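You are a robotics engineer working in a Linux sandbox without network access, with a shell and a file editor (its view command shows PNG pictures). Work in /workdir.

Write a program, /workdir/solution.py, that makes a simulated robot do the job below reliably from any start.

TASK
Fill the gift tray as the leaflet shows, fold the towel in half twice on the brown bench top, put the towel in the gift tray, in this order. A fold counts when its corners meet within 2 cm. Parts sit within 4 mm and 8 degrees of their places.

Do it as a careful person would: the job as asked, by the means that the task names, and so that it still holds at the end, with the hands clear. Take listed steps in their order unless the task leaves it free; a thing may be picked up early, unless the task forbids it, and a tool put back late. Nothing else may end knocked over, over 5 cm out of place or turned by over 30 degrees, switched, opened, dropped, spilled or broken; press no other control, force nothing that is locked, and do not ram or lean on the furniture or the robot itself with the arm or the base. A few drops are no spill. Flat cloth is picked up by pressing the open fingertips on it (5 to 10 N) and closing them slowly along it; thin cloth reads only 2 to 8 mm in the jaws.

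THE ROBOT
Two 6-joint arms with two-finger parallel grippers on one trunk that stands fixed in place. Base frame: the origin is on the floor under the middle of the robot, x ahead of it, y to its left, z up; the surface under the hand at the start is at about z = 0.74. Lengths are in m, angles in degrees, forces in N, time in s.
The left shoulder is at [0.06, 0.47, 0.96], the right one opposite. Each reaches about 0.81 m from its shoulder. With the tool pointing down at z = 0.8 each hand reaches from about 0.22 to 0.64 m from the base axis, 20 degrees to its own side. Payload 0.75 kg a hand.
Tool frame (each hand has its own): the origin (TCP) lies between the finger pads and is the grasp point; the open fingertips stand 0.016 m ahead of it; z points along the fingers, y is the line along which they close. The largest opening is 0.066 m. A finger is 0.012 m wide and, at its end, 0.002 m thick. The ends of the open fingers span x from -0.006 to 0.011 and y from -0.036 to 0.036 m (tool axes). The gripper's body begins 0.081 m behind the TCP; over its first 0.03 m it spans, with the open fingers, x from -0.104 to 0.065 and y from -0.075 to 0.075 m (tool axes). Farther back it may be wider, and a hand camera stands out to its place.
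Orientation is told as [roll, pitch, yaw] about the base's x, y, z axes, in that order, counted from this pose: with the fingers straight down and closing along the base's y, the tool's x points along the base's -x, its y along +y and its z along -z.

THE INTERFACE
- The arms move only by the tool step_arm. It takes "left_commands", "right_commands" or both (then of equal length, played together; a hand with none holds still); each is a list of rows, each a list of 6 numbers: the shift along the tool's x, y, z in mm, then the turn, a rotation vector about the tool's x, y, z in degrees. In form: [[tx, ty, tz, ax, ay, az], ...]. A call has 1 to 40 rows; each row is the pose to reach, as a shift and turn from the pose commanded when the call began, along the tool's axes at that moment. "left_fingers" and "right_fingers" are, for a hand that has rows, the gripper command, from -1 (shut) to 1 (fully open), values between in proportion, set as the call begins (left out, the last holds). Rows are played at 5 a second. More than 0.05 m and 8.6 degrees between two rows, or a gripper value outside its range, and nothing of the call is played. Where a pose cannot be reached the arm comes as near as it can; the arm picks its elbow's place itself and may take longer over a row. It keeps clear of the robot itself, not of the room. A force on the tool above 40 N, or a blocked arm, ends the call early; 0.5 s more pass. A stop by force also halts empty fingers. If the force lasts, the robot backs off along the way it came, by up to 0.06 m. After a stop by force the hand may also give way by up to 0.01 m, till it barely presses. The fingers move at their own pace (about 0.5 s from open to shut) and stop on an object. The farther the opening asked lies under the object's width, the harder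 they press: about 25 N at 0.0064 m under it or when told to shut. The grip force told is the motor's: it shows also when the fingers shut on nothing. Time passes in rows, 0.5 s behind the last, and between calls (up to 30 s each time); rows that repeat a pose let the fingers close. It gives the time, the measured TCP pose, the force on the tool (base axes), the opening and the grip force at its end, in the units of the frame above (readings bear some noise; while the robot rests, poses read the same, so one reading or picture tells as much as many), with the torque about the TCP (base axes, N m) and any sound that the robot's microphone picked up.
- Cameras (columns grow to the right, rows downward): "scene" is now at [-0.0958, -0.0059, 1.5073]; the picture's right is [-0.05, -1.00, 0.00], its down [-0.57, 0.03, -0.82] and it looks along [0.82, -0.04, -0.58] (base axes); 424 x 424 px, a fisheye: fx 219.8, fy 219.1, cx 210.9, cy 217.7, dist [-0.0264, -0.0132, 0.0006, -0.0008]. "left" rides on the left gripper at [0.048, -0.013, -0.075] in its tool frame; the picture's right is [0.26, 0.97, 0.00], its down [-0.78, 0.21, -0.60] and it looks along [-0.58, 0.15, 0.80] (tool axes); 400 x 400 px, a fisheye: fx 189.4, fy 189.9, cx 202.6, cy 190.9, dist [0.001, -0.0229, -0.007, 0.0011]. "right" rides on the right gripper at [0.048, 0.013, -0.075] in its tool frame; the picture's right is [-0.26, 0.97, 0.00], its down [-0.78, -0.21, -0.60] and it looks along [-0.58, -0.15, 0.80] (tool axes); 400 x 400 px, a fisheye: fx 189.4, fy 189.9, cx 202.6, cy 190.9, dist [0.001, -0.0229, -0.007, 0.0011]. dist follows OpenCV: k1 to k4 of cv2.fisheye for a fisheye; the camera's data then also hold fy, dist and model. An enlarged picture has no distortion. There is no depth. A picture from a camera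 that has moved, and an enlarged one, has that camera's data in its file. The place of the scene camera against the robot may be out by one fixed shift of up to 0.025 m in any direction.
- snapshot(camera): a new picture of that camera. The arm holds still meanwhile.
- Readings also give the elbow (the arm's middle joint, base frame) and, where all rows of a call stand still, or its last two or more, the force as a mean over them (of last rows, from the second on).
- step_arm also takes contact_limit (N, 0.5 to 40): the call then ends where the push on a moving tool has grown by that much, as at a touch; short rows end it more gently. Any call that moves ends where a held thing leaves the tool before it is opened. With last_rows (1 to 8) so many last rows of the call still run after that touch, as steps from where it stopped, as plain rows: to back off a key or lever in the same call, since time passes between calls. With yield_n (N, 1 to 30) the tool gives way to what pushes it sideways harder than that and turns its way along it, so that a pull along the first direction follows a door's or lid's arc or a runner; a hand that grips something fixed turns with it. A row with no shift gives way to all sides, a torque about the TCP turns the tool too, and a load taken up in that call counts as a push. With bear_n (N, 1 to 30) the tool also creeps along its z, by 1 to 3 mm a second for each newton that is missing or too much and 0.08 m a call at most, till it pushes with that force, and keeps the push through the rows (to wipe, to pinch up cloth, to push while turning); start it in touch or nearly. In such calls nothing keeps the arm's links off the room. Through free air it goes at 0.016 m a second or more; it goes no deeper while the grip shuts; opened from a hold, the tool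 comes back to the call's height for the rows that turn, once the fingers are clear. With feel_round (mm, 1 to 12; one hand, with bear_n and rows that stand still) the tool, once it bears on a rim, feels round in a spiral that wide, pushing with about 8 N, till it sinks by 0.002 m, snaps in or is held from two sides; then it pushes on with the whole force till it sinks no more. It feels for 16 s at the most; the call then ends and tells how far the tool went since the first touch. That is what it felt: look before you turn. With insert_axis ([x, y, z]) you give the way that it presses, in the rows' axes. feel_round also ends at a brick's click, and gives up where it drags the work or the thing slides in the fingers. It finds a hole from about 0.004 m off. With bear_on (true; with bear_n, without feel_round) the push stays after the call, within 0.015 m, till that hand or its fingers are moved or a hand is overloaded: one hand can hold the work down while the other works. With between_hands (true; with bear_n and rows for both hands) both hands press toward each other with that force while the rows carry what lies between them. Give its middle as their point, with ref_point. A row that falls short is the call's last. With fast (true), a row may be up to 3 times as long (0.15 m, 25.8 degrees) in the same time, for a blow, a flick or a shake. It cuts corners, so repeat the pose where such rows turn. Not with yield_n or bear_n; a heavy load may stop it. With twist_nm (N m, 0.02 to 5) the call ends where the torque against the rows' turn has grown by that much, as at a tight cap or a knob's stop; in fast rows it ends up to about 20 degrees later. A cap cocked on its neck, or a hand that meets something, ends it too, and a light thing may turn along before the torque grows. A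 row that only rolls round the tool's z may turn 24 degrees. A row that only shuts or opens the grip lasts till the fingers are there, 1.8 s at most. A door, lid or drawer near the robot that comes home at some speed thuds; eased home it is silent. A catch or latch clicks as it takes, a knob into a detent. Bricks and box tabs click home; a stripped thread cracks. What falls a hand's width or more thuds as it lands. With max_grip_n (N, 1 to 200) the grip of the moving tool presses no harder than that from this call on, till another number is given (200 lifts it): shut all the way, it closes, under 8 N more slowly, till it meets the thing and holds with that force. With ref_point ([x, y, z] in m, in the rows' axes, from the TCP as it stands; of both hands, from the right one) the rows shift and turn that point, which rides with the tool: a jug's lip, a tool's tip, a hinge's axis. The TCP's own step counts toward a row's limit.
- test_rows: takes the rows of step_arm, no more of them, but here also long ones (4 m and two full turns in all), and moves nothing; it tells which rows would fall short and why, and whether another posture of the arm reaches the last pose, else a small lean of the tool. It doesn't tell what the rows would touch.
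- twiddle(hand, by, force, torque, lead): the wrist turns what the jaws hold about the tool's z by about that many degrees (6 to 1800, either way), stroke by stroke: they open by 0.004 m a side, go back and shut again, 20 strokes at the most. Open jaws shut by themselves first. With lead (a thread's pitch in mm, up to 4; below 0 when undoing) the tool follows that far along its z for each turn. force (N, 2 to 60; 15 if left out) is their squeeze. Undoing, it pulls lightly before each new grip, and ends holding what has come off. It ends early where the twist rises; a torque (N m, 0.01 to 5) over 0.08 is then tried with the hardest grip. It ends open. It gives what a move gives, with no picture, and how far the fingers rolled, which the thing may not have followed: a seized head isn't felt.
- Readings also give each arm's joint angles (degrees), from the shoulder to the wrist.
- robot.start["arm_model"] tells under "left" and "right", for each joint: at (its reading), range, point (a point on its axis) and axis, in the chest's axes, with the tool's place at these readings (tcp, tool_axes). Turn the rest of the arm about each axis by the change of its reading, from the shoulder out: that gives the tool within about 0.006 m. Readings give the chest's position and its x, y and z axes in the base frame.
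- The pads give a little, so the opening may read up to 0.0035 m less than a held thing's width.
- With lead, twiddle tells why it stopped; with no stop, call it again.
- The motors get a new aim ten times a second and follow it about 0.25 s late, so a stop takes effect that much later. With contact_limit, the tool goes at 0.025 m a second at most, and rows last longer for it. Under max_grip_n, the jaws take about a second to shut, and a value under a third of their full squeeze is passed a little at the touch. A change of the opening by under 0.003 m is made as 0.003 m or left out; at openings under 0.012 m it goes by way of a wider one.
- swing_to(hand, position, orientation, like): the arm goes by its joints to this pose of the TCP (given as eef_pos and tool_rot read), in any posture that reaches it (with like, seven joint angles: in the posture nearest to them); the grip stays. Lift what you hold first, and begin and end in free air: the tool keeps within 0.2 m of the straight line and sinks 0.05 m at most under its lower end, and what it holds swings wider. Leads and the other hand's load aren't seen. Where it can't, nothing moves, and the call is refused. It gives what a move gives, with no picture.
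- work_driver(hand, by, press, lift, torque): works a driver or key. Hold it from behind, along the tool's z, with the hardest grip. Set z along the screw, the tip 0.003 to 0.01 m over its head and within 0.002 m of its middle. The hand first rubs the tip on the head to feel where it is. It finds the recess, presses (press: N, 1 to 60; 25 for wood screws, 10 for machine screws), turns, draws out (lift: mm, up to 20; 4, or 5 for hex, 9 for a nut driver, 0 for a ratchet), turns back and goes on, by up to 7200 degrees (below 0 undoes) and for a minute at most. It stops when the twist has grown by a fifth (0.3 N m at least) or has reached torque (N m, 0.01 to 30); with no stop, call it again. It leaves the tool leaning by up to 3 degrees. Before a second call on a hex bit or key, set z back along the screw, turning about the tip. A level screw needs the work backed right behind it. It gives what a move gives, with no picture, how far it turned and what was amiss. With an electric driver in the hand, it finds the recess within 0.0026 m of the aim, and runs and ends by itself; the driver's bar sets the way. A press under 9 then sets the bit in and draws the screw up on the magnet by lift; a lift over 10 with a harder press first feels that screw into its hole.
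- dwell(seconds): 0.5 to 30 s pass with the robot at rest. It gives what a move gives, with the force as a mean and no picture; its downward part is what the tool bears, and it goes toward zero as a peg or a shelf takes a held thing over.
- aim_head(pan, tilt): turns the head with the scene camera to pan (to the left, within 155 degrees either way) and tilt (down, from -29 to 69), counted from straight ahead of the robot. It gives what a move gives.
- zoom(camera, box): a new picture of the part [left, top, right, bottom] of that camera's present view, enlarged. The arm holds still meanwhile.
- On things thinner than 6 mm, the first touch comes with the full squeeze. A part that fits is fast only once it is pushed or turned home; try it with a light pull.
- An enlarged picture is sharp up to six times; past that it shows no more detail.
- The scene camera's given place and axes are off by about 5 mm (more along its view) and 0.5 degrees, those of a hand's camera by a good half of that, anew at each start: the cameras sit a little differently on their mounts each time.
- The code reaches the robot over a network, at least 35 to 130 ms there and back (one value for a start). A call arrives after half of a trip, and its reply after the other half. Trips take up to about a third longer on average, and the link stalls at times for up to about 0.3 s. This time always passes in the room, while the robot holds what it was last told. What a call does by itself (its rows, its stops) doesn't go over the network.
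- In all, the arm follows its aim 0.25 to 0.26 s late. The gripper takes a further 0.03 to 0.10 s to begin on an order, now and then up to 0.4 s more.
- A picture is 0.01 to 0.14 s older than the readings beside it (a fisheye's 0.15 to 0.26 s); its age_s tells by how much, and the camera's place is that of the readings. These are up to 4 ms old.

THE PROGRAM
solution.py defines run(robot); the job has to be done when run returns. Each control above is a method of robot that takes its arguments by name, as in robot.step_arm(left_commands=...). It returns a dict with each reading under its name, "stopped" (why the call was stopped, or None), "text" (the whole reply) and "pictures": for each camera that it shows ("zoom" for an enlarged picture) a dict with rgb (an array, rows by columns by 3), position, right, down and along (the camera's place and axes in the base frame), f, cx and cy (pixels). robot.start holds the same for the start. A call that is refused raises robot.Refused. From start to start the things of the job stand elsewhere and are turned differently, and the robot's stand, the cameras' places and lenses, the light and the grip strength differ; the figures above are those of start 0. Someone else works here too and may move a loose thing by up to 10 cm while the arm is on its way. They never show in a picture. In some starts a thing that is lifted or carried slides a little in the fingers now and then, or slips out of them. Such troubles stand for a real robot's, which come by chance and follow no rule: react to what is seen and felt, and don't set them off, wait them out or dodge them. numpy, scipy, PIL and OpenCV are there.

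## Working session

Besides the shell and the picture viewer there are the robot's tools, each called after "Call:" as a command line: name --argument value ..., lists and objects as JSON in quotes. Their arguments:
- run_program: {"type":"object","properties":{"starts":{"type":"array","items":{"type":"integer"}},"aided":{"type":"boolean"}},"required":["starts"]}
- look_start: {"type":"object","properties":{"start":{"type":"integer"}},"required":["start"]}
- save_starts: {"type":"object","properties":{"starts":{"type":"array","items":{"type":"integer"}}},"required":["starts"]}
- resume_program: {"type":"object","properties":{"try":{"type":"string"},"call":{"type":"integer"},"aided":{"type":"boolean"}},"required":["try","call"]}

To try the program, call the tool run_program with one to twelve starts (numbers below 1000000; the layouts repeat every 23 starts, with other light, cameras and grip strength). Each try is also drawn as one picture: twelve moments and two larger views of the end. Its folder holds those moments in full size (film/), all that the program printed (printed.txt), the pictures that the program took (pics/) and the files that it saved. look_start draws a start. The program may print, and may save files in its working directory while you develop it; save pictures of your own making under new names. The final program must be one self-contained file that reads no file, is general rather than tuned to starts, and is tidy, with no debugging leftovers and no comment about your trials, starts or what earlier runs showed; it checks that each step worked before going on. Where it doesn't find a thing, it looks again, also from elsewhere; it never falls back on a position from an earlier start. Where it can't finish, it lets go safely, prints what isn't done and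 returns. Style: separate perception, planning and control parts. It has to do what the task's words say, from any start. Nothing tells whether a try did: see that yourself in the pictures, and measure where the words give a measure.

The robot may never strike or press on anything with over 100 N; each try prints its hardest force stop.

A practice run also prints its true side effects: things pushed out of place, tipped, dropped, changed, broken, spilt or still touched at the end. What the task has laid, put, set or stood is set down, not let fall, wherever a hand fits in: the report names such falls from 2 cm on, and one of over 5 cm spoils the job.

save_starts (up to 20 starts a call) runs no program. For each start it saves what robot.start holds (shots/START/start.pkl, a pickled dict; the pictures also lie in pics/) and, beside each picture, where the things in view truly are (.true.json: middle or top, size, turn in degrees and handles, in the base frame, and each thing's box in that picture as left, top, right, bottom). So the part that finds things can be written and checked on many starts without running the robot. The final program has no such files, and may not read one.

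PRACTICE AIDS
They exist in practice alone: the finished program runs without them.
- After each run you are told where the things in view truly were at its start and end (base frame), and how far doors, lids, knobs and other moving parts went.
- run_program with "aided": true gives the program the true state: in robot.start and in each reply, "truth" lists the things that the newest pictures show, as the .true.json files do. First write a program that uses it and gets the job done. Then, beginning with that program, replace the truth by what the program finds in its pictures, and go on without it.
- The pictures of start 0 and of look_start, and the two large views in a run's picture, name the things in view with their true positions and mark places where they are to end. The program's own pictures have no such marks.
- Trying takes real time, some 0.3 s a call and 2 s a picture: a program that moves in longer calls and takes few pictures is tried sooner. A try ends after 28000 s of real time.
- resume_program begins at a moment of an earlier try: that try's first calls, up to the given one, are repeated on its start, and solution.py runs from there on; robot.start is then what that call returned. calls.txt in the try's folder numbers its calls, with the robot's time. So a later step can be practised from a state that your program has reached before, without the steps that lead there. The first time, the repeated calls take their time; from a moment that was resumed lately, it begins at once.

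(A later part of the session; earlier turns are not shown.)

View /workdir/view/a.png

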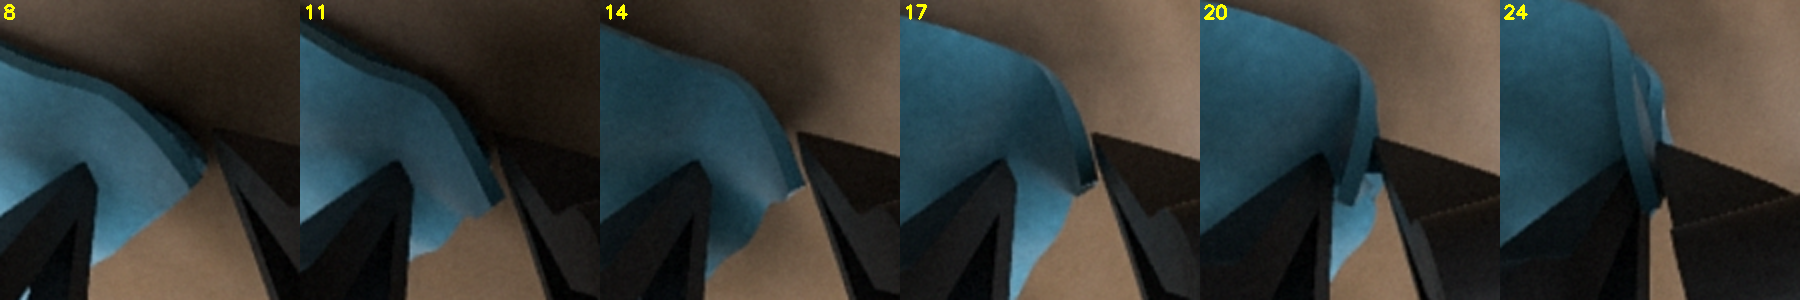

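```bash
cd /workdir; wc -l src/*.py exp/*.py; cat src/00_head.py src/10_geometry.py src/37_cloth.py src/55_cloth_plans.py
```

```text
    13 src/00_head.py
   127 src/10_geometry.py
   391 src/20_models.py
   364 src/30_perception.py
    72 src/35_calibration.py
   156 src/37_cloth.py
   296 src/50_planning.py
   254 src/55_cloth_plans.py
   169 src/60_control.py
    93 src/62_cloth_hands.py
   165 src/65_looking.py
   272 src/70_filling.py
   157 src/75_folding.py
     8 src/90_run.py
     4 src/98_resume.py
   129 src/99_dev.py
    17 exp/b1.py
    31 exp/e1.py
    28 exp/e2.py
    74 exp/lib.py
     3 exp/p.py
   100 exp/s1.py
    29 exp/s2.py
    36 exp/s3.py
    67 exp/slib.py
    25 exp/t1.py
    47 exp/t10.py
    42 exp/t11.py
    44 exp/t12.py
    57 exp/t2.py
    35 exp/t3.py
    31 exp/t4.py
    91 exp/t5.py
    35 exp/t6.py
    66 exp/t7.py
    77 exp/t8.py
   111 exp/t9.py
   127 exp/tlib.py
     4 exp/u1.py
    37 exp/u2.py
    35 exp/u3.py
    19 exp/u4.py
    55 exp/v1.py
    62 exp/v2.py
    35 exp/w1.py
    31 exp/w2.py
    11 exp/x1.py
    25 exp/x2.py
    21 exp/x3.py
    54 exp/xlib.py
  4232 total
"""Fills the gift tray, folds the towel in half twice on the bench and lays it in the tray."""

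import copy
import dataclasses
import functools
import itertools
from dataclasses import dataclass

import cv2
import numpy as np
from scipy.ndimage import gaussian_filter1d, maximum_filter1d
from scipy.optimize import least_squares
from scipy.spatial.transform import Rotation


# ======================================================================================
# Geometry
# ======================================================================================

BENCH_Z = 0.74
UP = np.array([0.0, 0.0, 1.0])
TOOL_DOWN = np.diag([-1.0, 1.0, -1.0])


def unit(vectors):
    vectors = np.asarray(vectors, float)
    return vectors / np.maximum(np.linalg.norm(vectors, axis=-1, keepdims=True), 1e-12)


def ramp(value, low, high):
    """0 at `low`, 1 at `high`, linear between; `high` may be the smaller."""
    return np.clip((value - low) / (high - low), 0.0, 1.0)


def wrap(angle, period=2 * np.pi):
    return (angle + period / 2) % period - period / 2


def bearing(vector):
    return float(np.arctan2(vector[1], vector[0]))


def heading(angle):
    return np.array([np.cos(angle), np.sin(angle), 0.0])


def rotation(vector):
    return cv2.Rodrigues(np.asarray(vector, float))[0]


def rotation_vector(matrix):
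    return Rotation.from_matrix(matrix).as_rotvec()


def about_x(angle):
    c, s = np.cos(angle), np.sin(angle)
    return np.array([[1.0, 0.0, 0.0], [0.0, c, -s], [0.0, s, c]])


def about_y(angle):
    c, s = np.cos(angle), np.sin(angle)
    return np.array([[c, 0.0, s], [0.0, 1.0, 0.0], [-s, 0.0, c]])


def about_z(angle):
    c, s = np.cos(angle), np.sin(angle)
    return np.array([[c, -s, 0.0], [s, c, 0.0], [0.0, 0.0, 1.0]])


def frame(position=(0.0, 0.0, 0.0), axes=None):
    pose = np.eye(4)
    pose[:3, 3] = position
    if axes is not None:
        pose[:3, :3] = axes
    return pose


def inverse(pose):
    return frame(-pose[:3, :3].T @ pose[:3, 3], pose[:3, :3].T)


def apply(pose, points):
    return np.asarray(points) @ pose[:3, :3].T + pose[:3, 3]


def shifted(pose, shift):
    return frame(pose[:3, 3] + shift, pose[:3, :3])


def nudged(pose, change):
    """The pose shifted by change[:3] and turned about its origin by change[3:]."""
    return frame(pose[:3, 3] + change[:3], rotation(change[3:]) @ pose[:3, :3])


def difference(goal, pose):
    """The change that nudges `pose` into `goal`."""
    return np.r_[goal[:3, 3] - pose[:3, 3], rotation_vector(goal[:3, :3] @ pose[:3, :3].T)]


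def yaw_of(pose):
    return bearing(pose[:3, 0])


def levelled(pose):
    """The pose set upright on the bench."""
    return frame([pose[0, 3], pose[1, 3], BENCH_Z], about_z(yaw_of(pose)))


def tool_axes(yaw, tilt=0.0, spin=0.0):
    """Fingers down, spun about themselves, then leaning by `tilt` toward the bearing `yaw`."""
    return about_z(yaw) @ about_y(-tilt) @ about_z(spin) @ TOOL_DOWN


def box_corners(low, high):
    return np.array(list(itertools.product(*zip(low, high))), float)


def between(start, end, count):
    """`count` points spread evenly between two points, without the ends."""
    start, end = np.asarray(start, float), np.asarray(end, float)
    return start + ((np.arange(count) + 0.5) / count)[:, None] * (end - start)


def circle(count):
    angles = np.linspace(0.0, 2 * np.pi, count, endpoint=False)
    return np.c_[np.cos(angles), np.sin(angles), np.zeros(count)]


def slab_distance(excess):
    """Signed distance from a solid, given how far a point exceeds each of its bounds."""
    return np.linalg.norm(np.maximum(excess, 0.0), axis=-1) + np.minimum(excess.max(-1), 0.0)


def cross2(a, b):
    return a[..., 0] * b[..., 1] - a[..., 1] * b[..., 0]


def inside_convex(polygon, points):
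    turns = cross2(np.roll(polygon, -1, axis=0) - polygon, points[:, None] - polygon)
    return np.all(turns >= 0, axis=1) | np.all(turns <= 0, axis=1)


# ======================================================================================
# Perception: the towel
# ======================================================================================

TOWEL_WIDTH, TOWEL_LENGTH = 0.252, 0.495


@dataclass
class Line:
    """A straight stretch of an outline, with the cloth on its left."""
    point: np.ndarray
    way: np.ndarray

    @property
    def inward(self):
        return np.cross(UP, self.way)

    def crossing(self, other):
        return self.point + self.way * cross2(other.point - self.point, other.way) / cross2(self.way, other.way)


def fit_line(points, way):
    """The line through most of the points that runs roughly along `way`."""
    weights = np.ones(len(points))
    for softness in (0.006, 0.003, 0.002, 0.002):
        line = Line(weights @ points / weights.sum(), way)
        along, across = (points - line.point) @ way, (points - line.point) @ line.inward
        slope = (weights * along) @ across / ((weights * along) @ along + 1e-9)
        way = unit(way + slope * line.inward)
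        weights = 1.0 / (1.0 + ((across - slope * along) / softness) ** 2)
    return Line(line.point, way)


@dataclass
class Corner:
    """A corner of an outline, with the bearings along which the outline comes and goes."""
    point: np.ndarray
    coming: float
    going: float
    index: int

    @property
    def inward(self):
        return self.going + np.pi / 2 - wrap(self.going - self.coming) / 2

    @property
    def skew(self):
        return abs(wrap(self.going - self.coming - np.pi / 2))


@dataclass
class Hem:
    """A short edge of the towel from corner to corner, with the cloth on its left."""
    start: np.ndarray
    end: np.ndarray

    @property
    def middle(self):
        return (self.start + self.end) / 2

    @property
    def length(self):
        return float(np.linalg.norm(self.end - self.start))

    @property
    def facing(self):
        """The bearing from the edge into the cloth."""
        return wrap(bearing(self.end - self.start) + np.pi / 2)

    @property
    def site(self):
        return frame(self.middle, about_z(self.facing))


class Outline:
    """The outline, counter-clockwise, of the towel's largest patch or of that `near` a point.

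    It is taken to lie `height` over the bench, and is `sure` where nothing hides its outside.
    """

    CELL, STEP = 0.0015, 0.002
    LOW, HIGH = np.array([0.10, -0.55]), np.array([0.95, 0.85])

    def __init__(self, view, height=0.004, near=None):
        xs, ys = (np.arange(low, high, self.CELL) for low, high in zip(self.LOW, self.HIGH))
        grid = np.stack(np.broadcast_arrays(xs, ys[:, None], BENCH_Z + height), -1).astype(np.float32)
        at = view.project(grid)
        seen = np.uint8(sample(view.open, at) > 0.99)
        cloth = np.uint8(sample(view.colour("blue"), at) > 0.3) * seen
        cloth = cv2.morphologyEx(cv2.morphologyEx(cloth, cv2.MORPH_OPEN, disc(1)), cv2.MORPH_CLOSE, disc(2))
        contours = cv2.findContours(cloth, cv2.RETR_EXTERNAL, cv2.CHAIN_APPROX_NONE)[0]
        contour = max((each for each in contours if cv2.contourArea(each) * self.CELL ** 2 > 0.0006),
                      key=cv2.contourArea if near is None else lambda each: cv2.pointPolygonTest(
                          each, ((near[:2] - self.LOW) / self.CELL).tolist(), True),
                      default=np.zeros((1, 1, 2), np.int32))
        self.area = cv2.contourArea(contour) * self.CELL ** 2
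        cells = contour[::-1 if cv2.contourArea(contour, True) < 0 else 1, 0].astype(float)
        cells = gaussian_filter1d(cells, 1.5, axis=0, mode="wrap")
        marks = np.r_[0.0, np.cumsum(np.linalg.norm(np.roll(cells, -1, axis=0) - cells, axis=1))]
        steps = np.arange(0.0, marks[-1] + 1e-9, self.STEP / self.CELL)
        cells = np.array([np.interp(steps, marks, np.r_[column, column[0]]) for column in cells.T]).T
        self.points = np.c_[self.LOW + cells * self.CELL, np.full(len(cells), BENCH_Z)]
        self.sure = sample(cv2.erode(seen, disc(3)), cells[None])[0] > 0

    def side(self, start, end, reach=0.015):
        """The line of the outline that runs near the way between two points, or None."""
        guess = Line((start + end) / 2, unit((end - start) * [1.0, 1.0, 0.0]))
        ways = unit(np.roll(self.points, -3, axis=0) - np.roll(self.points, 3, axis=0))
        offsets = self.points - guess.point
        near = (self.sure & (np.abs(offsets @ guess.way) < np.linalg.norm(end - start) / 2)
                & (np.abs(offsets @ guess.inward) < reach) & (ways @ guess.way > 0.85))
        return fit_line(self.points[near], guess.way) if near.sum() >= 6 else None

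    def corners(self, leg=0.03):
        """The corners that are about square."""
        count, span = len(self.points), int(leg / self.STEP)
        coming = self.points - np.roll(self.points, span, axis=0)
        going = np.roll(coming, -span, axis=0)
        turns = np.arctan2(cross2(coming, going), np.sum(coming * going, axis=1))
        peaks = (turns > 0.8) & (turns == maximum_filter1d(turns, 2 * span + 1, mode="wrap"))
        corners = []
        for index in np.flatnonzero(peaks):
            legs = [(index + sign * np.arange(3, span + 4)) % count for sign in (-1, 1)]
            if all(self.sure[each[:span * 2 // 3]].all() for each in legs):
                first, second = (fit_line(self.points[each[self.sure[each]]], unit(way[index]))
                                 for each, way in zip(legs, (coming, going)))
                corners.append(Corner(first.crossing(second), bearing(first.way),
                                      bearing(second.way), index))
        return [corner for corner in corners if corner.skew < 0.6
                and np.linalg.norm(corner.point - self.points[corner.index]) < 0.015]

    def hems(self):
        """The stretches between two corners that may be a short edge, the likeliest first."""
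        found = []
        for first, second in itertools.permutations(self.corners(), 2):
            hem = Hem(first.point, second.point)
            stretch = np.roll(self.points, -first.index, axis=0)[
                :(second.index - first.index) % len(self.points)]
            bulge = np.abs((stretch - hem.start) @ heading(hem.facing)).max()
            if 0.19 < hem.length < 0.28 and bulge < 0.022:
                found.append((abs(hem.length - TOWEL_WIDTH) + bulge
                              + 0.03 * (first.skew + second.skew), hem))
        return [hem for _, hem in sorted(found, key=lambda each: each[0])]

    def quadrangle(self):
        """The corners of a towel that lies as a rectangle, the near edge's first; or None."""
        box = cv2.boxPoints(cv2.minAreaRect(np.float32(self.points[:, :2])))
        box = np.c_[box, np.full(4, BENCH_Z)]
        box = np.roll(box, -np.argmin(box[:, 0] + np.roll(box[:, 0], -1)), axis=0)
        sides = [self.side(a + 0.1 * (b - a), b + 0.1 * (a - b), 0.03)
                 for a, b in zip(box, np.roll(box, -1, axis=0))]
        if any(side is None for side in sides):
            return None
        return np.array([sides[index - 1].crossing(side) for index, side in enumerate(sides)])


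# ======================================================================================
# Planning: holding and carrying cloth
# ======================================================================================

FINGERTIPS = np.array([[0.010, 0.0, 0.016], [-0.004, 0.0, 0.018]])
HAND_BODY = np.vstack([scattered(piece, 0.022) for piece in BODY + finger_pieces(0.04)[1::2]])


@dataclass
class Hold:
    """Where the fingertips are, and the bearing of the ridge of cloth between them.

    The fingers `slant` toward the left of the ridge, which makes the left one the higher.
    To get within reach the tool may lean on top of that; if `strict`, only along the ridge.
    """
    point: np.ndarray
    ridge: float
    slant: float = 0.0
    strict: bool = False

    def moved(self, shift):
        return dataclasses.replace(self, point=self.point + shift)

    def flipped(self, flip=True):
        """The same hold with the hand turned half round."""
        return dataclasses.replace(self, ridge=self.ridge + np.pi, slant=-self.slant) if flip else self


@dataclass
class Pinch:
    """A way to take a corner: one finger comes down `depth` inside it, the other outside."""
    depth: float
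    opening: float
    thickness: float
    rise: float

    def hold(self, corner, inward, flip=False):
        return Hold(corner + (self.depth - self.opening / 2) * heading(inward) + self.rise / 2 * UP,
                    inward - np.pi / 2, np.arcsin(self.rise / self.opening), True).flipped(flip)


ONE_LAYER = Pinch(depth=0.034, opening=0.046, thickness=0.0, rise=0.0032)
TWO_LAYERS = Pinch(depth=0.040, opening=0.054, thickness=0.006, rise=0.0038)
FOUR_LAYERS = Pinch(depth=0.050, opening=0.066, thickness=0.008, rise=0.0135)


def tips_of(tool):
    """The point under the middle of the fingertips, level with their lowest end."""
    tips = apply(tool, FINGERTIPS)
    return np.r_[tips[:, :2].mean(0), tips[:, 2].min()]


def on_tips(point, axes):
    return frame(point - tips_of(frame(axes=axes)), axes)


def body_gap(room, hand, joints):
    """The gap of an arm that holds cloth; the robot wants extra room over its own stand."""
    x, _, z = apply(room.calibration.tool(hand, joints), HAND_BODY).T
    return min(room.arm_gap(hand, joints, HAND_BODY), np.maximum(x - 0.185, z - 0.83).min())


def plan_hold(room, hand, hold):
    """The least strained tool pose for a hold, and its cost, which is inf if there is none."""
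    radial = bearing(hold.point - CHAINS[hand].shoulder)
    height = hold.point[2] - BENCH_Z
    slanting = rotation(hold.slant * heading(hold.ridge))
    best = None, np.inf
    for swerve in [hold.ridge - radial] if hold.strict else np.radians([0, 30, -30, 60, -60, 90]):
        extra = 0.0 if hold.strict else 0.05 * swerve ** 2
        if best[1] < extra + 0.25:
            break
        options = []
        for lean in np.radians(np.arange(-45, 47 + 35 * ramp(height, 0.04, 0.11), 3.0)):
            pose = on_tips(hold.point, slanting @ tool_axes(radial + swerve, lean,
                                                            hold.ridge - radial - swerve))
            joints = room.calibration.joints(hand, pose)
            reach = CHAINS[hand].margin(joints)
            if reach > 0.03:
                options.append((extra + 0.2 * lean ** 2 + 4 * max(0.0, 0.35 - reach) ** 2
                                + 30 * max(0.0, 0.1 - reach), pose, joints))
        for cost, pose, joints in sorted(options, key=lambda option: option[0]):
            if cost < best[1]:
                gap = body_gap(room, hand, joints)
                cost += 60 * max(0.0, 0.02 - gap) if gap > 0.005 else np.inf
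                best = min(best, (pose, cost), key=lambda option: option[1])
    return best


def holds_cost(room, *keys):
    """The summed cost of keys, each of which gives a hold for one hand or both."""
    cost = 0.0
    for hand, hold in itertools.chain(*(key.items() for key in keys)):
        cost += plan_hold(room, hand, hold)[1] if cost < np.inf else 0.0
    return cost


def plan_sweep(room, tools, keys, step):
    """For each hand, rows of joint angles from its tool pose through its holds, or None.

    The hands pass their holds at the same moments. Between two holds a tool goes straight,
    unless that is out of reach; then the arm goes by its joints.
    """
    ways = {hand: [tools[hand], *(plan_hold(room, hand, key[hand])[0] for key in keys)]
            for hand in keys[0]}
    if any(pose is None for way in ways.values() for pose in way):
        return None
    moves = np.array([[difference(b, a) for a, b in itertools.pairwise(way)] for way in ways.values()])
    marks = np.r_[0.0, np.cumsum((np.linalg.norm(moves[..., :3], axis=2) + 1e-6
                                  + 0.15 * np.linalg.norm(moves[..., 3:], axis=2)).max(0))]
    stations = np.interp(eased(int(marks[-1] / step) + 2) * marks[-1], marks, np.arange(len(marks)))
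    paths = {hand: [] for hand in ways}
    for (hand, way), index in itertools.product(ways.items(), range(len(keys))):
        shares = stations[(stations > index) & (stations <= index + 1)] - index
        change = difference(way[index + 1], way[index])
        start, end = (room.calibration.joints(hand, pose) for pose in way[index:index + 2])
        rows = [room.calibration.joints(hand, nudged(way[index], share * change)) for share in shares]
        if (min(map(CHAINS[hand].margin, [end, *rows])) < 0.02
                or np.abs(np.diff([start, *rows, end], axis=0)).max() > 0.5):
            rows = [start + share * (end - start) for share in shares]
        paths[hand] += rows
    return paths


# ======================================================================================
# Planning: the two folds and the way into the tray
# ======================================================================================

HEM_SPREAD, SQUARE_DEPTH = 0.110, 0.246

# The first fold, as (ahead, height) of the hands from where the lower short edge is laid:
# the towel hangs, half of it is laid down, and the other half is brought back over it.
HANGING = (-0.03, 0.515)
LAYING = ((0.0, 0.49), (0.06, 0.455), (0.16, 0.345), (0.26, 0.229))
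RETURNING = ((0.16, 0.19), (0.095, 0.12), (0.05, 0.06), (0.026, 0.018))

# The second fold pushes the inner layer out, so the first lays that layer this much aside.
HEAD_START = 0.010

# The second fold, as (aside, height, turn, slant) from the square's near right corner.
RAISING = ((0.214, 0.05, -35, 0), (0.181, 0.085, -18, 0), (0.136, 0.10, 0, 0))
LOWERING = ((0.094, 0.08, 15, 10), (0.06, 0.055, 25, 20), (0.039, 0.03, 28, 25))
NEAR_NIP, FAR_NIP = np.radians(-33.0), np.radians(-135.0)

# The packet trails from a point near its loose corners, a little askew of its long sides.
# It is pulled in over the tray's end wall, as (short of the goal, height, slant).
GRIP_INSET, TRAILING = np.array([0.043, 0.044, 0.0]), np.radians(14.0)
CARRYING_HEIGHT = 0.39
ENTERING = ((0.30, CARRYING_HEIGHT, -20), (0.30, 0.26, -35), (0.29, 0.225, -35), (0.25, 0.21, -35),
            (0.19, 0.185, -30), (0.12, 0.135, -20), (0.06, 0.085, -10), (-0.005, 0.05, 0),
            (0.0, 0.015, 5))


def hem_holds(site, ahead, height):
    """Both hands at the corners of a short edge, `ahead` of a site along its x."""
    return {hand: Hold(apply(site, [ahead, SIDE[hand] * HEM_SPREAD, height]),
                       yaw_of(site) - np.pi / 2 - SIDE[hand] * np.pi / 4) for hand in HANDS}


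def side_holds(corner, aside, height, turn, slant):
    """Both hands on the square's left side, which is `aside` of its near right corner."""
    yaw, turn = yaw_of(corner), np.radians(turn)
    return {"right": Hold(apply(corner, [0.033, aside, height]), yaw - turn, np.radians(slant)),
            "left": Hold(apply(corner, [0.231, aside + 0.008, height]), yaw + turn)}


def trailing_hold(point, tail, flip, short, height, slant):
    """The hold on a packet that trails toward the bearing `tail`, `short` of a point."""
    return {"right": Hold(point + short * heading(tail) + height * UP, tail - np.pi / 2,
                          np.radians(slant)).flipped(flip)}


def scoop_line(corner):
    """Where and toward which bearing the fingers get under a packet's near right corner."""
    tail = yaw_of(corner) + TRAILING
    return apply(corner, GRIP_INSET) - FOUR_LAYERS.depth * heading(tail), tail


def square_cost(room, site):
    """The cost of finishing both folds once the towel's lower edge lies at this site."""
    yaw, half = yaw_of(site), TOWEL_WIDTH / 2
    cloth = apply(site, list(itertools.product(np.linspace(0, 0.26, 9),
                                               np.linspace(-half - HEAD_START, half, 9), [0.01])))
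    near, far = apply(site, [[0.0, half, 0.0], [SQUARE_DEPTH - 0.015, half + 0.015, 0.0]])
    corner = site @ frame([0.0, -half, 0.0])
    return (60 * max(0.0, 0.03 - room.thing_gap(cloth)) + 60 * max(0.0, room.bench_edge + 0.025 - near[0])
            + holds_cost(room, {"right": TWO_LAYERS.hold(near, yaw + NEAR_NIP, True),
                                "left": TWO_LAYERS.hold(far, yaw + FAR_NIP, True)},
                         side_holds(corner, *LOWERING[-1]), hem_holds(site, *RETURNING[-1]))
            + min(plan_hold(room, "right", FOUR_LAYERS.hold(*scoop_line(corner), flip))[1]
                  for flip in (False, True)))


def plan_site(room):
    """Where the towel's lower edge is best laid, given that it may land a little off; or None."""
    best, least = None, np.inf
    for turn, y, x in itertools.product(np.radians([18, 26, 10]), (0.04, 0.06, 0.02), (0.0, 0.02)):
        x += max(0.30, room.bench_edge + 0.03) + np.sin(turn) * TOWEL_WIDTH / 2
        site = frame([x, y, BENCH_Z], about_z(turn))
        cost = holds_cost(room, hem_holds(site, LAYING[-1][0] - 0.03, LAYING[-1][1]))
        for error in (0.01, -0.01):
            if cost < least:
                cost += square_cost(room, nudged(site, [0.0, error, 0.0, 0.0, 0.0, -4 * error])) / 2
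        if cost < least:
            best, least = site, cost
    return best


def plan_drag(room, hem, anchor):
    """The hold to which the left hand drags a hem's start, so that the right reaches its end.

    The flat end of the towel swings round so that its long edge points away from the `anchor`.
    """
    best, least = None, np.inf
    for x, y in itertools.product((0.235, 0.265, 0.295), np.arange(-0.08, 0.11, 0.03)):
        point = np.array([x, y, BENCH_Z])
        way = bearing(point - anchor) + np.pi / 2
        drag = Hold(point + 0.02 * UP, way - np.pi / 4)
        cost = plan_hold(room, "left", drag)[1] + 0.3 * np.linalg.norm(point - hem.start) + sum(
            plan_hold(room, "right", ONE_LAYER.hold(point + 0.235 * heading(way + error),
                                                    way + error + 0.7 * np.pi))[1]
            for error in (-0.1, 0.1))
        if cost < least:
            best, least = drag, cost
    return best


@dataclass
class Entry:
    """A way into the tray: the grip ends at `goal`, and the packet trails toward `tail`."""
    goal: np.ndarray
    tail: float
    flip: bool

    def key(self, short, height, slant):
        return trailing_hold(self.goal, self.tail, self.flip, short, height, slant)


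def plan_entry(room, corner):
    """The best way to take the packet with this near right corner into the tray, or None."""
    best, least = None, np.inf
    for flip, end in itertools.product((False, True), (-1, 1)):
        bay = levelled(room.poses[TRAY] @ frame(TRAY.BAY, about_z(end * np.pi / 2)))
        entry = Entry(apply(bay, GRIP_INSET - [0.128, 0.066, 0.0]), yaw_of(bay) + TRAILING, flip)
        hanging = entry.goal + ENTERING[0][0] * heading(entry.tail) + np.vstack(
            [0.05 * circle(8) + height * UP for height in (0.07, 0.15, 0.22)])
        cost = 100 * max(0.0, 0.02 - room.gap(hanging, [TRAY, *PARTS])) + holds_cost(
            room, {"right": FOUR_LAYERS.hold(*scoop_line(corner), flip)},
            *(entry.key(*key) for key in ENTERING))
        if cost < least:
            best, least = entry, cost
    return best
```

```bash
cd /workdir; cat src/60_control.py src/62_cloth_hands.py
```

```text
# ======================================================================================
# Control: soft arms with friction
# ======================================================================================

class Setback(Exception):
    """A step did not work out."""


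class Defeat(Exception):
    """The job cannot be finished."""


def read_pose(readings, hand):
    turn = Rotation.from_euler("xyz", readings[f"{hand}_tool_rot"], degrees=True)
    return frame(readings[f"{hand}_eef_pos"], turn.as_matrix() @ TOOL_DOWN)


class Arms:
    """Moves the arms. Their commands run ahead by what gravity and friction will take back."""

    SLACK = np.radians([0.12, 0.72, 0.33, 0.14, 0.18, 0.12])
    MOST_BIAS = np.radians([0.4, 0.8, 0.7, 0.7, 0.7, 0.7])
    CALL_ROWS, LONGEST_STEP, WIDEST_TURN = 40, 0.047, np.radians(8.2)

    def __init__(self, robot, calibration):
        self.robot, self.calibration = robot, calibration
        self.readings = robot.start
        self.lead, self.bias = ({hand: np.zeros(6) for hand in HANDS} for _ in range(2))
        self.command = {hand: self.joints(hand) - self.sag(hand, self.joints(hand)) for hand in HANDS}
        self.drag = 0.0

    def joints(self, hand):
        return CHAINS[hand].backward(read_pose(self.readings, hand))

    def tool(self, hand):
        return self.calibration.tool(hand, self.joints(hand))

    def opening(self, hand):
        return self.readings[f"{hand}_width"]

    def push(self, hand):
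        """The upward force on the tool; the joints' friction shows in it too."""
        return self.readings[f"{hand}_force"][2]

    @staticmethod
    def sag(hand, joints):
        """How far the arm's own weight bends each joint."""
        chain = CHAINS[hand]
        elbow, wrist, tool = chain.links(joints)
        levers = (np.diff([chain.shoulder, elbow, wrist, apply(tool, [0.0, 0.0, -0.1])], axis=0)
                  @ heading(chain.sign * joints[0]))
        return np.radians([0.0, levers @ [2.4, 1.55, 0.8], levers @ [0.0, 1.75, 1.0], 0.0,
                           0.8 * levers[2], 0.0])

    def _learn(self, hand):
        """Splits how far the command leads an arm at rest into friction and a lasting bias."""
        joints = self.joints(hand)
        ahead = self.command[hand] + self.sag(hand, joints) - joints
        self.lead[hand] = np.clip(ahead - self.bias[hand], -self.SLACK, self.SLACK)
        self.bias[hand] = np.clip(ahead - self.lead[hand], -self.MOST_BIAS, self.MOST_BIAS)

    def _aims(self, hand, path):
        aims, before = [], self.joints(hand)
        for joints in path:
            self.lead[hand] = np.clip(self.lead[hand] + 8 * (joints - before), -self.SLACK, self.SLACK)
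            self.bias[hand] *= np.exp(-np.abs(joints - before).max() / 0.4)
            aims.append(joints - self.sag(hand, joints) + self.lead[hand] + self.bias[hand])
            before = joints
        return aims

    def swing(self, hand, pose):
        """Swings an arm to a pose in free air. From then on its command is known exactly."""
        joints = self.calibration.joints(hand, pose)
        aim = joints - self.sag(hand, joints)
        tool = CHAINS[hand].forward(aim)
        turn = Rotation.from_matrix(tool[:3, :3] @ TOOL_DOWN).as_euler("xyz", degrees=True)
        try:
            self.readings = self.robot.swing_to(hand=hand, position=tool[:3, 3].tolist(),
                                                orientation=turn.tolist())
        except self.robot.Refused:
            return
        self.command[hand] = self.joints(hand) if self.readings["stopped"] else aim
        self._learn(hand)

    def _in_short_steps(self, aims):
        """The aims of each hand, with more put between where a step is too long."""
        ways = {hand: np.array([self.command[hand], *aims[hand]]) for hand in aims}
        steps = np.array([[difference(b, a) for a, b in itertools.pairwise(
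            map(CHAINS[hand].forward, way))] for hand, way in ways.items()])
        counts = np.ceil(np.maximum(np.linalg.norm(steps[..., :3], axis=2) / self.LONGEST_STEP,
                                    np.linalg.norm(steps[..., 3:], axis=2) / self.WIDEST_TURN)
                         .max(0) + 1e-9).astype(int)
        return {hand: [a + (b - a) * share / count
                       for (a, b), count in zip(itertools.pairwise(way), counts)
                       for share in range(1, count + 1)] for hand, way in ways.items()}

    def _play(self, aims, openings, **options):
        aims = self._in_short_steps(aims)
        for hand, opening in openings.items():
            options[f"{hand}_fingers"] = float(np.clip(2 * opening / FULL_OPENING - 1, -1, 1))
        for at in range(0, len(next(iter(aims.values()))), self.CALL_ROWS):
            for hand, way in aims.items():
                origin = inverse(CHAINS[hand].forward(self.command[hand]))
                rows = [origin @ CHAINS[hand].forward(aim) for aim in way[at:at + self.CALL_ROWS]]
                options[f"{hand}_commands"] = [
                    np.r_[1000 * row[:3, 3], np.degrees(rotation_vector(row[:3, :3]))].tolist()
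                    for row in rows]
            try:
                self.readings = self.robot.step_arm(**options)
            except self.robot.Refused as refusal:
                raise Setback(f"a move was refused: {refusal}") from None
            trouble = self.readings["stopped"] or (
                "did not get there" if "out of reach" in self.readings["text"] else None)
            for hand, way in aims.items():
                self.command[hand] = (self.joints(hand) if trouble or "bear_n" in options
                                      else way[:at + self.CALL_ROWS][-1])
            if trouble:
                raise Setback(f"the arm {trouble}")

    def follow(self, paths, openings=None, touching=False, **options):
        """Takes each hand along its rows of joint angles, at the same time."""
        length = 1 + max(map(len, paths.values()))
        self._play({hand: self._aims(hand, [*path, *path[-1:] * (length - len(path))])
                    for hand, path in paths.items()}, openings or {}, **options)
        if not touching:
            for hand in paths:
                self._learn(hand)

    def trace(self, paths, openings=None, touching=False, **options):
        """Takes each hand along its rows of tool poses, at the same time."""
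        self.follow({hand: [self.calibration.joints(hand, pose) for pose in path]
                     for hand, path in paths.items()}, openings, touching, **options)

    def line(self, hand, pose, step=ROW_STEP, touching=False):
        self.trace({hand: pose_line(self.tool(hand), pose, step)}, touching=touching)

    def miss(self, hand, pose):
        """How far the tool is from a pose, a turn counting by its effect 5 cm away."""
        return float(np.linalg.norm(difference(pose, self.tool(hand)) * np.repeat([1.0, 0.05], 3)))

    def sink(self, hand, pose, heights, tolerance=0.0):
        """Lowers the tool toward a pose by slow steps, till it is within `tolerance` of above it.

        Steps that keep going down turn few joints back, so friction spoils them least.
        """
        self.drag = 0.0
        for height in heights:
            goal = shifted(pose, height * UP)
            self.line(hand, goal, max(0.002, 0.2 * self.miss(hand, goal)))
            self.drag = max(self.drag, self.push(hand))
            note("  sink", height, 1000 * difference(self.tool(hand), goal))
            if np.linalg.norm((goal - self.tool(hand))[:2, 3]) < tolerance:
                break

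    def feel_down(self, hand, pose, heights):
        """Goes on from `sink` by short steps till something bears the tool; returns its height."""
        for height in heights:
            self.line(hand, shifted(pose, height * UP), 0.003, touching=True)
            reached = (self.tool(hand) - pose)[2, 3]
            note("  feel", height, 1000 * difference(self.tool(hand), pose), self.push(hand), self.drag)
            if self.push(hand) > self.drag + 4.5 or reached > height + 0.006:
                break
        return reached

    def grip(self, openings, rows=3, **options):
        """Sets the openings of the hands while the arms stand still."""
        self._play({hand: [self.command[hand]] * rows for hand in openings}, openings, **options)


class ClothHands:
    """Pinches cloth up, carries it and lets it go."""

    PRESSED_STACK, SCOOP_OPENINGS = 0.0105, (0.05, 0.036, 0.022)

    def __init__(self, place):
        self.place, self.room, self.arms = place, place.room, place.arms

    def tips(self, hand):
        return tips_of(self.arms.tool(hand))

    def holds(self, hand):
        return 0.0012 < self.arms.opening(hand) < 0.03

    def pose(self, hand, hold):
        pose = plan_hold(self.room, hand, hold)[0]
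        if pose is None:
            raise Setback(f"the {hand} hand does not reach the towel")
        return pose

    def hover(self, hand, hold, opening, height):
        """Brings the open hand over a hold, leaning further if that is too high for it."""
        pose = shifted(self.pose(hand, hold), height * UP)
        if self.room.reach(hand, pose) < 0.05:
            pose = self.pose(hand, hold.moved(height * UP))
        self.place.travel(hand, pose, opening)

    def _pressing(self, hand):
        return {"bear_n": 6.5, "insert_axis": (self.arms.tool(hand)[:3, :3].T @ -UP).tolist()}

    def press(self, hand, hold, pinch):
        """Presses the open fingertips on the cloth and the bench."""
        pose = self.pose(hand, hold)
        across = heading(hold.ridge + np.pi / 2)
        aim = shifted(pose, 0.002 * unit((CHAINS[hand].shoulder - hold.point) * [1.0, 1.0, 0.0]))
        self.arms.sink(hand, aim, (0.04 + pinch.thickness,))
        for attempt in range(3):
            self.arms.sink(hand, aim, (0.022 + pinch.thickness, 0.007 + pinch.thickness / 2))
            self.arms.grip({hand: pinch.opening}, 7, **self._pressing(hand))
            drift = (self.arms.tool(hand) - pose)[:3, 3] @ across
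            note("  pressed", hand, 1000 * drift, 1000 * (self.tips(hand) - hold.point), "tilt", np.degrees(np.arccos(-pose[2, 2])), "reach", np.degrees(self.room.reach(hand, pose)))
            if abs(drift) < 0.006 or attempt == 2:
                break
            self.arms.line(hand, shifted(self.arms.tool(hand), 0.03 * UP), 0.015)
            aim = shifted(aim, -0.8 * drift * across)

    def scoop(self, hand, hold, pinch):
        """Slides the outer finger under a stack, which the inner one keeps pinned."""
        side, axes = np.sign(hold.slant), self.arms.tool(hand)[:3, :3]
        inward = side * heading(hold.ridge + np.pi / 2)
        pin = self.tips(hand) + pinch.opening / 2 * np.cos(hold.slant) * inward
        for opening in self.SCOOP_OPENINGS:
            slant = side * np.arcsin(self.PRESSED_STACK / opening)
            point = pin - opening / 2 * np.cos(slant) * inward
            point[2] = self.tips(hand)[2]
            path = pose_line(self.arms.tool(hand), on_tips(
                point, rotation((slant - hold.slant) * heading(hold.ridge)) @ axes), 0.01)
            self.arms.trace({hand: path + path[-1:] * 4}, {hand: opening}, True, **self._pressing(hand))

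    def shut(self, hand):
        """Shuts the pressing fingers along the cloth, and lifts them a little."""
        self.arms.grip({hand: 0.0}, 7, max_grip_n=40, **self._pressing(hand))
        note("  pinched", hand, self.arms.opening(hand))
        self.shift({hand: 0.012 * UP}, 0.008)
        if not self.holds(hand):
            raise Setback(f"the {hand} hand did not get hold of the towel")

    def sweep(self, keys, step=0.015):
        """Takes the hands through their holds."""
        paths = plan_sweep(self.room, {hand: self.arms.tool(hand) for hand in keys[0]}, keys, step)
        if paths is None:
            raise Setback("the hands cannot take the towel that way")
        self.arms.follow(paths)
        note("  at", [(round(np.degrees(min(map(CHAINS[h].margin, paths[h])))), self.arms.opening(h), (1000 * (self.tips(h) - [0, 0, BENCH_Z])).round().astype(int).tolist()) for h in paths])

    def carry(self, keys, step=0.015):
        self.sweep(keys, step)
        if not all(map(self.holds, keys[0])):
            raise Setback("the towel slipped from the fingers")

    def shift(self, shifts, step):
        paths = {hand: pose_line(self.arms.tool(hand), shifted(self.arms.tool(hand), shift), step)
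                 for hand, shift in shifts.items()}
        self.arms.follow({hand: [CHAINS[hand].limited(self.room.calibration.joints(hand, pose))
                                 for pose in path] for hand, path in paths.items()})

    def let_go(self, key, opening, outward):
        """Opens the hands at their holds and draws them off, so that the corners fall outward."""
        self.arms.grip(dict.fromkeys(key, opening), 4)
        self.sweep([{hand: hold.moved(outward[hand] + lift * UP) for hand, hold in key.items()}
                    for lift in (0.014, 0.09)], 0.009)
```

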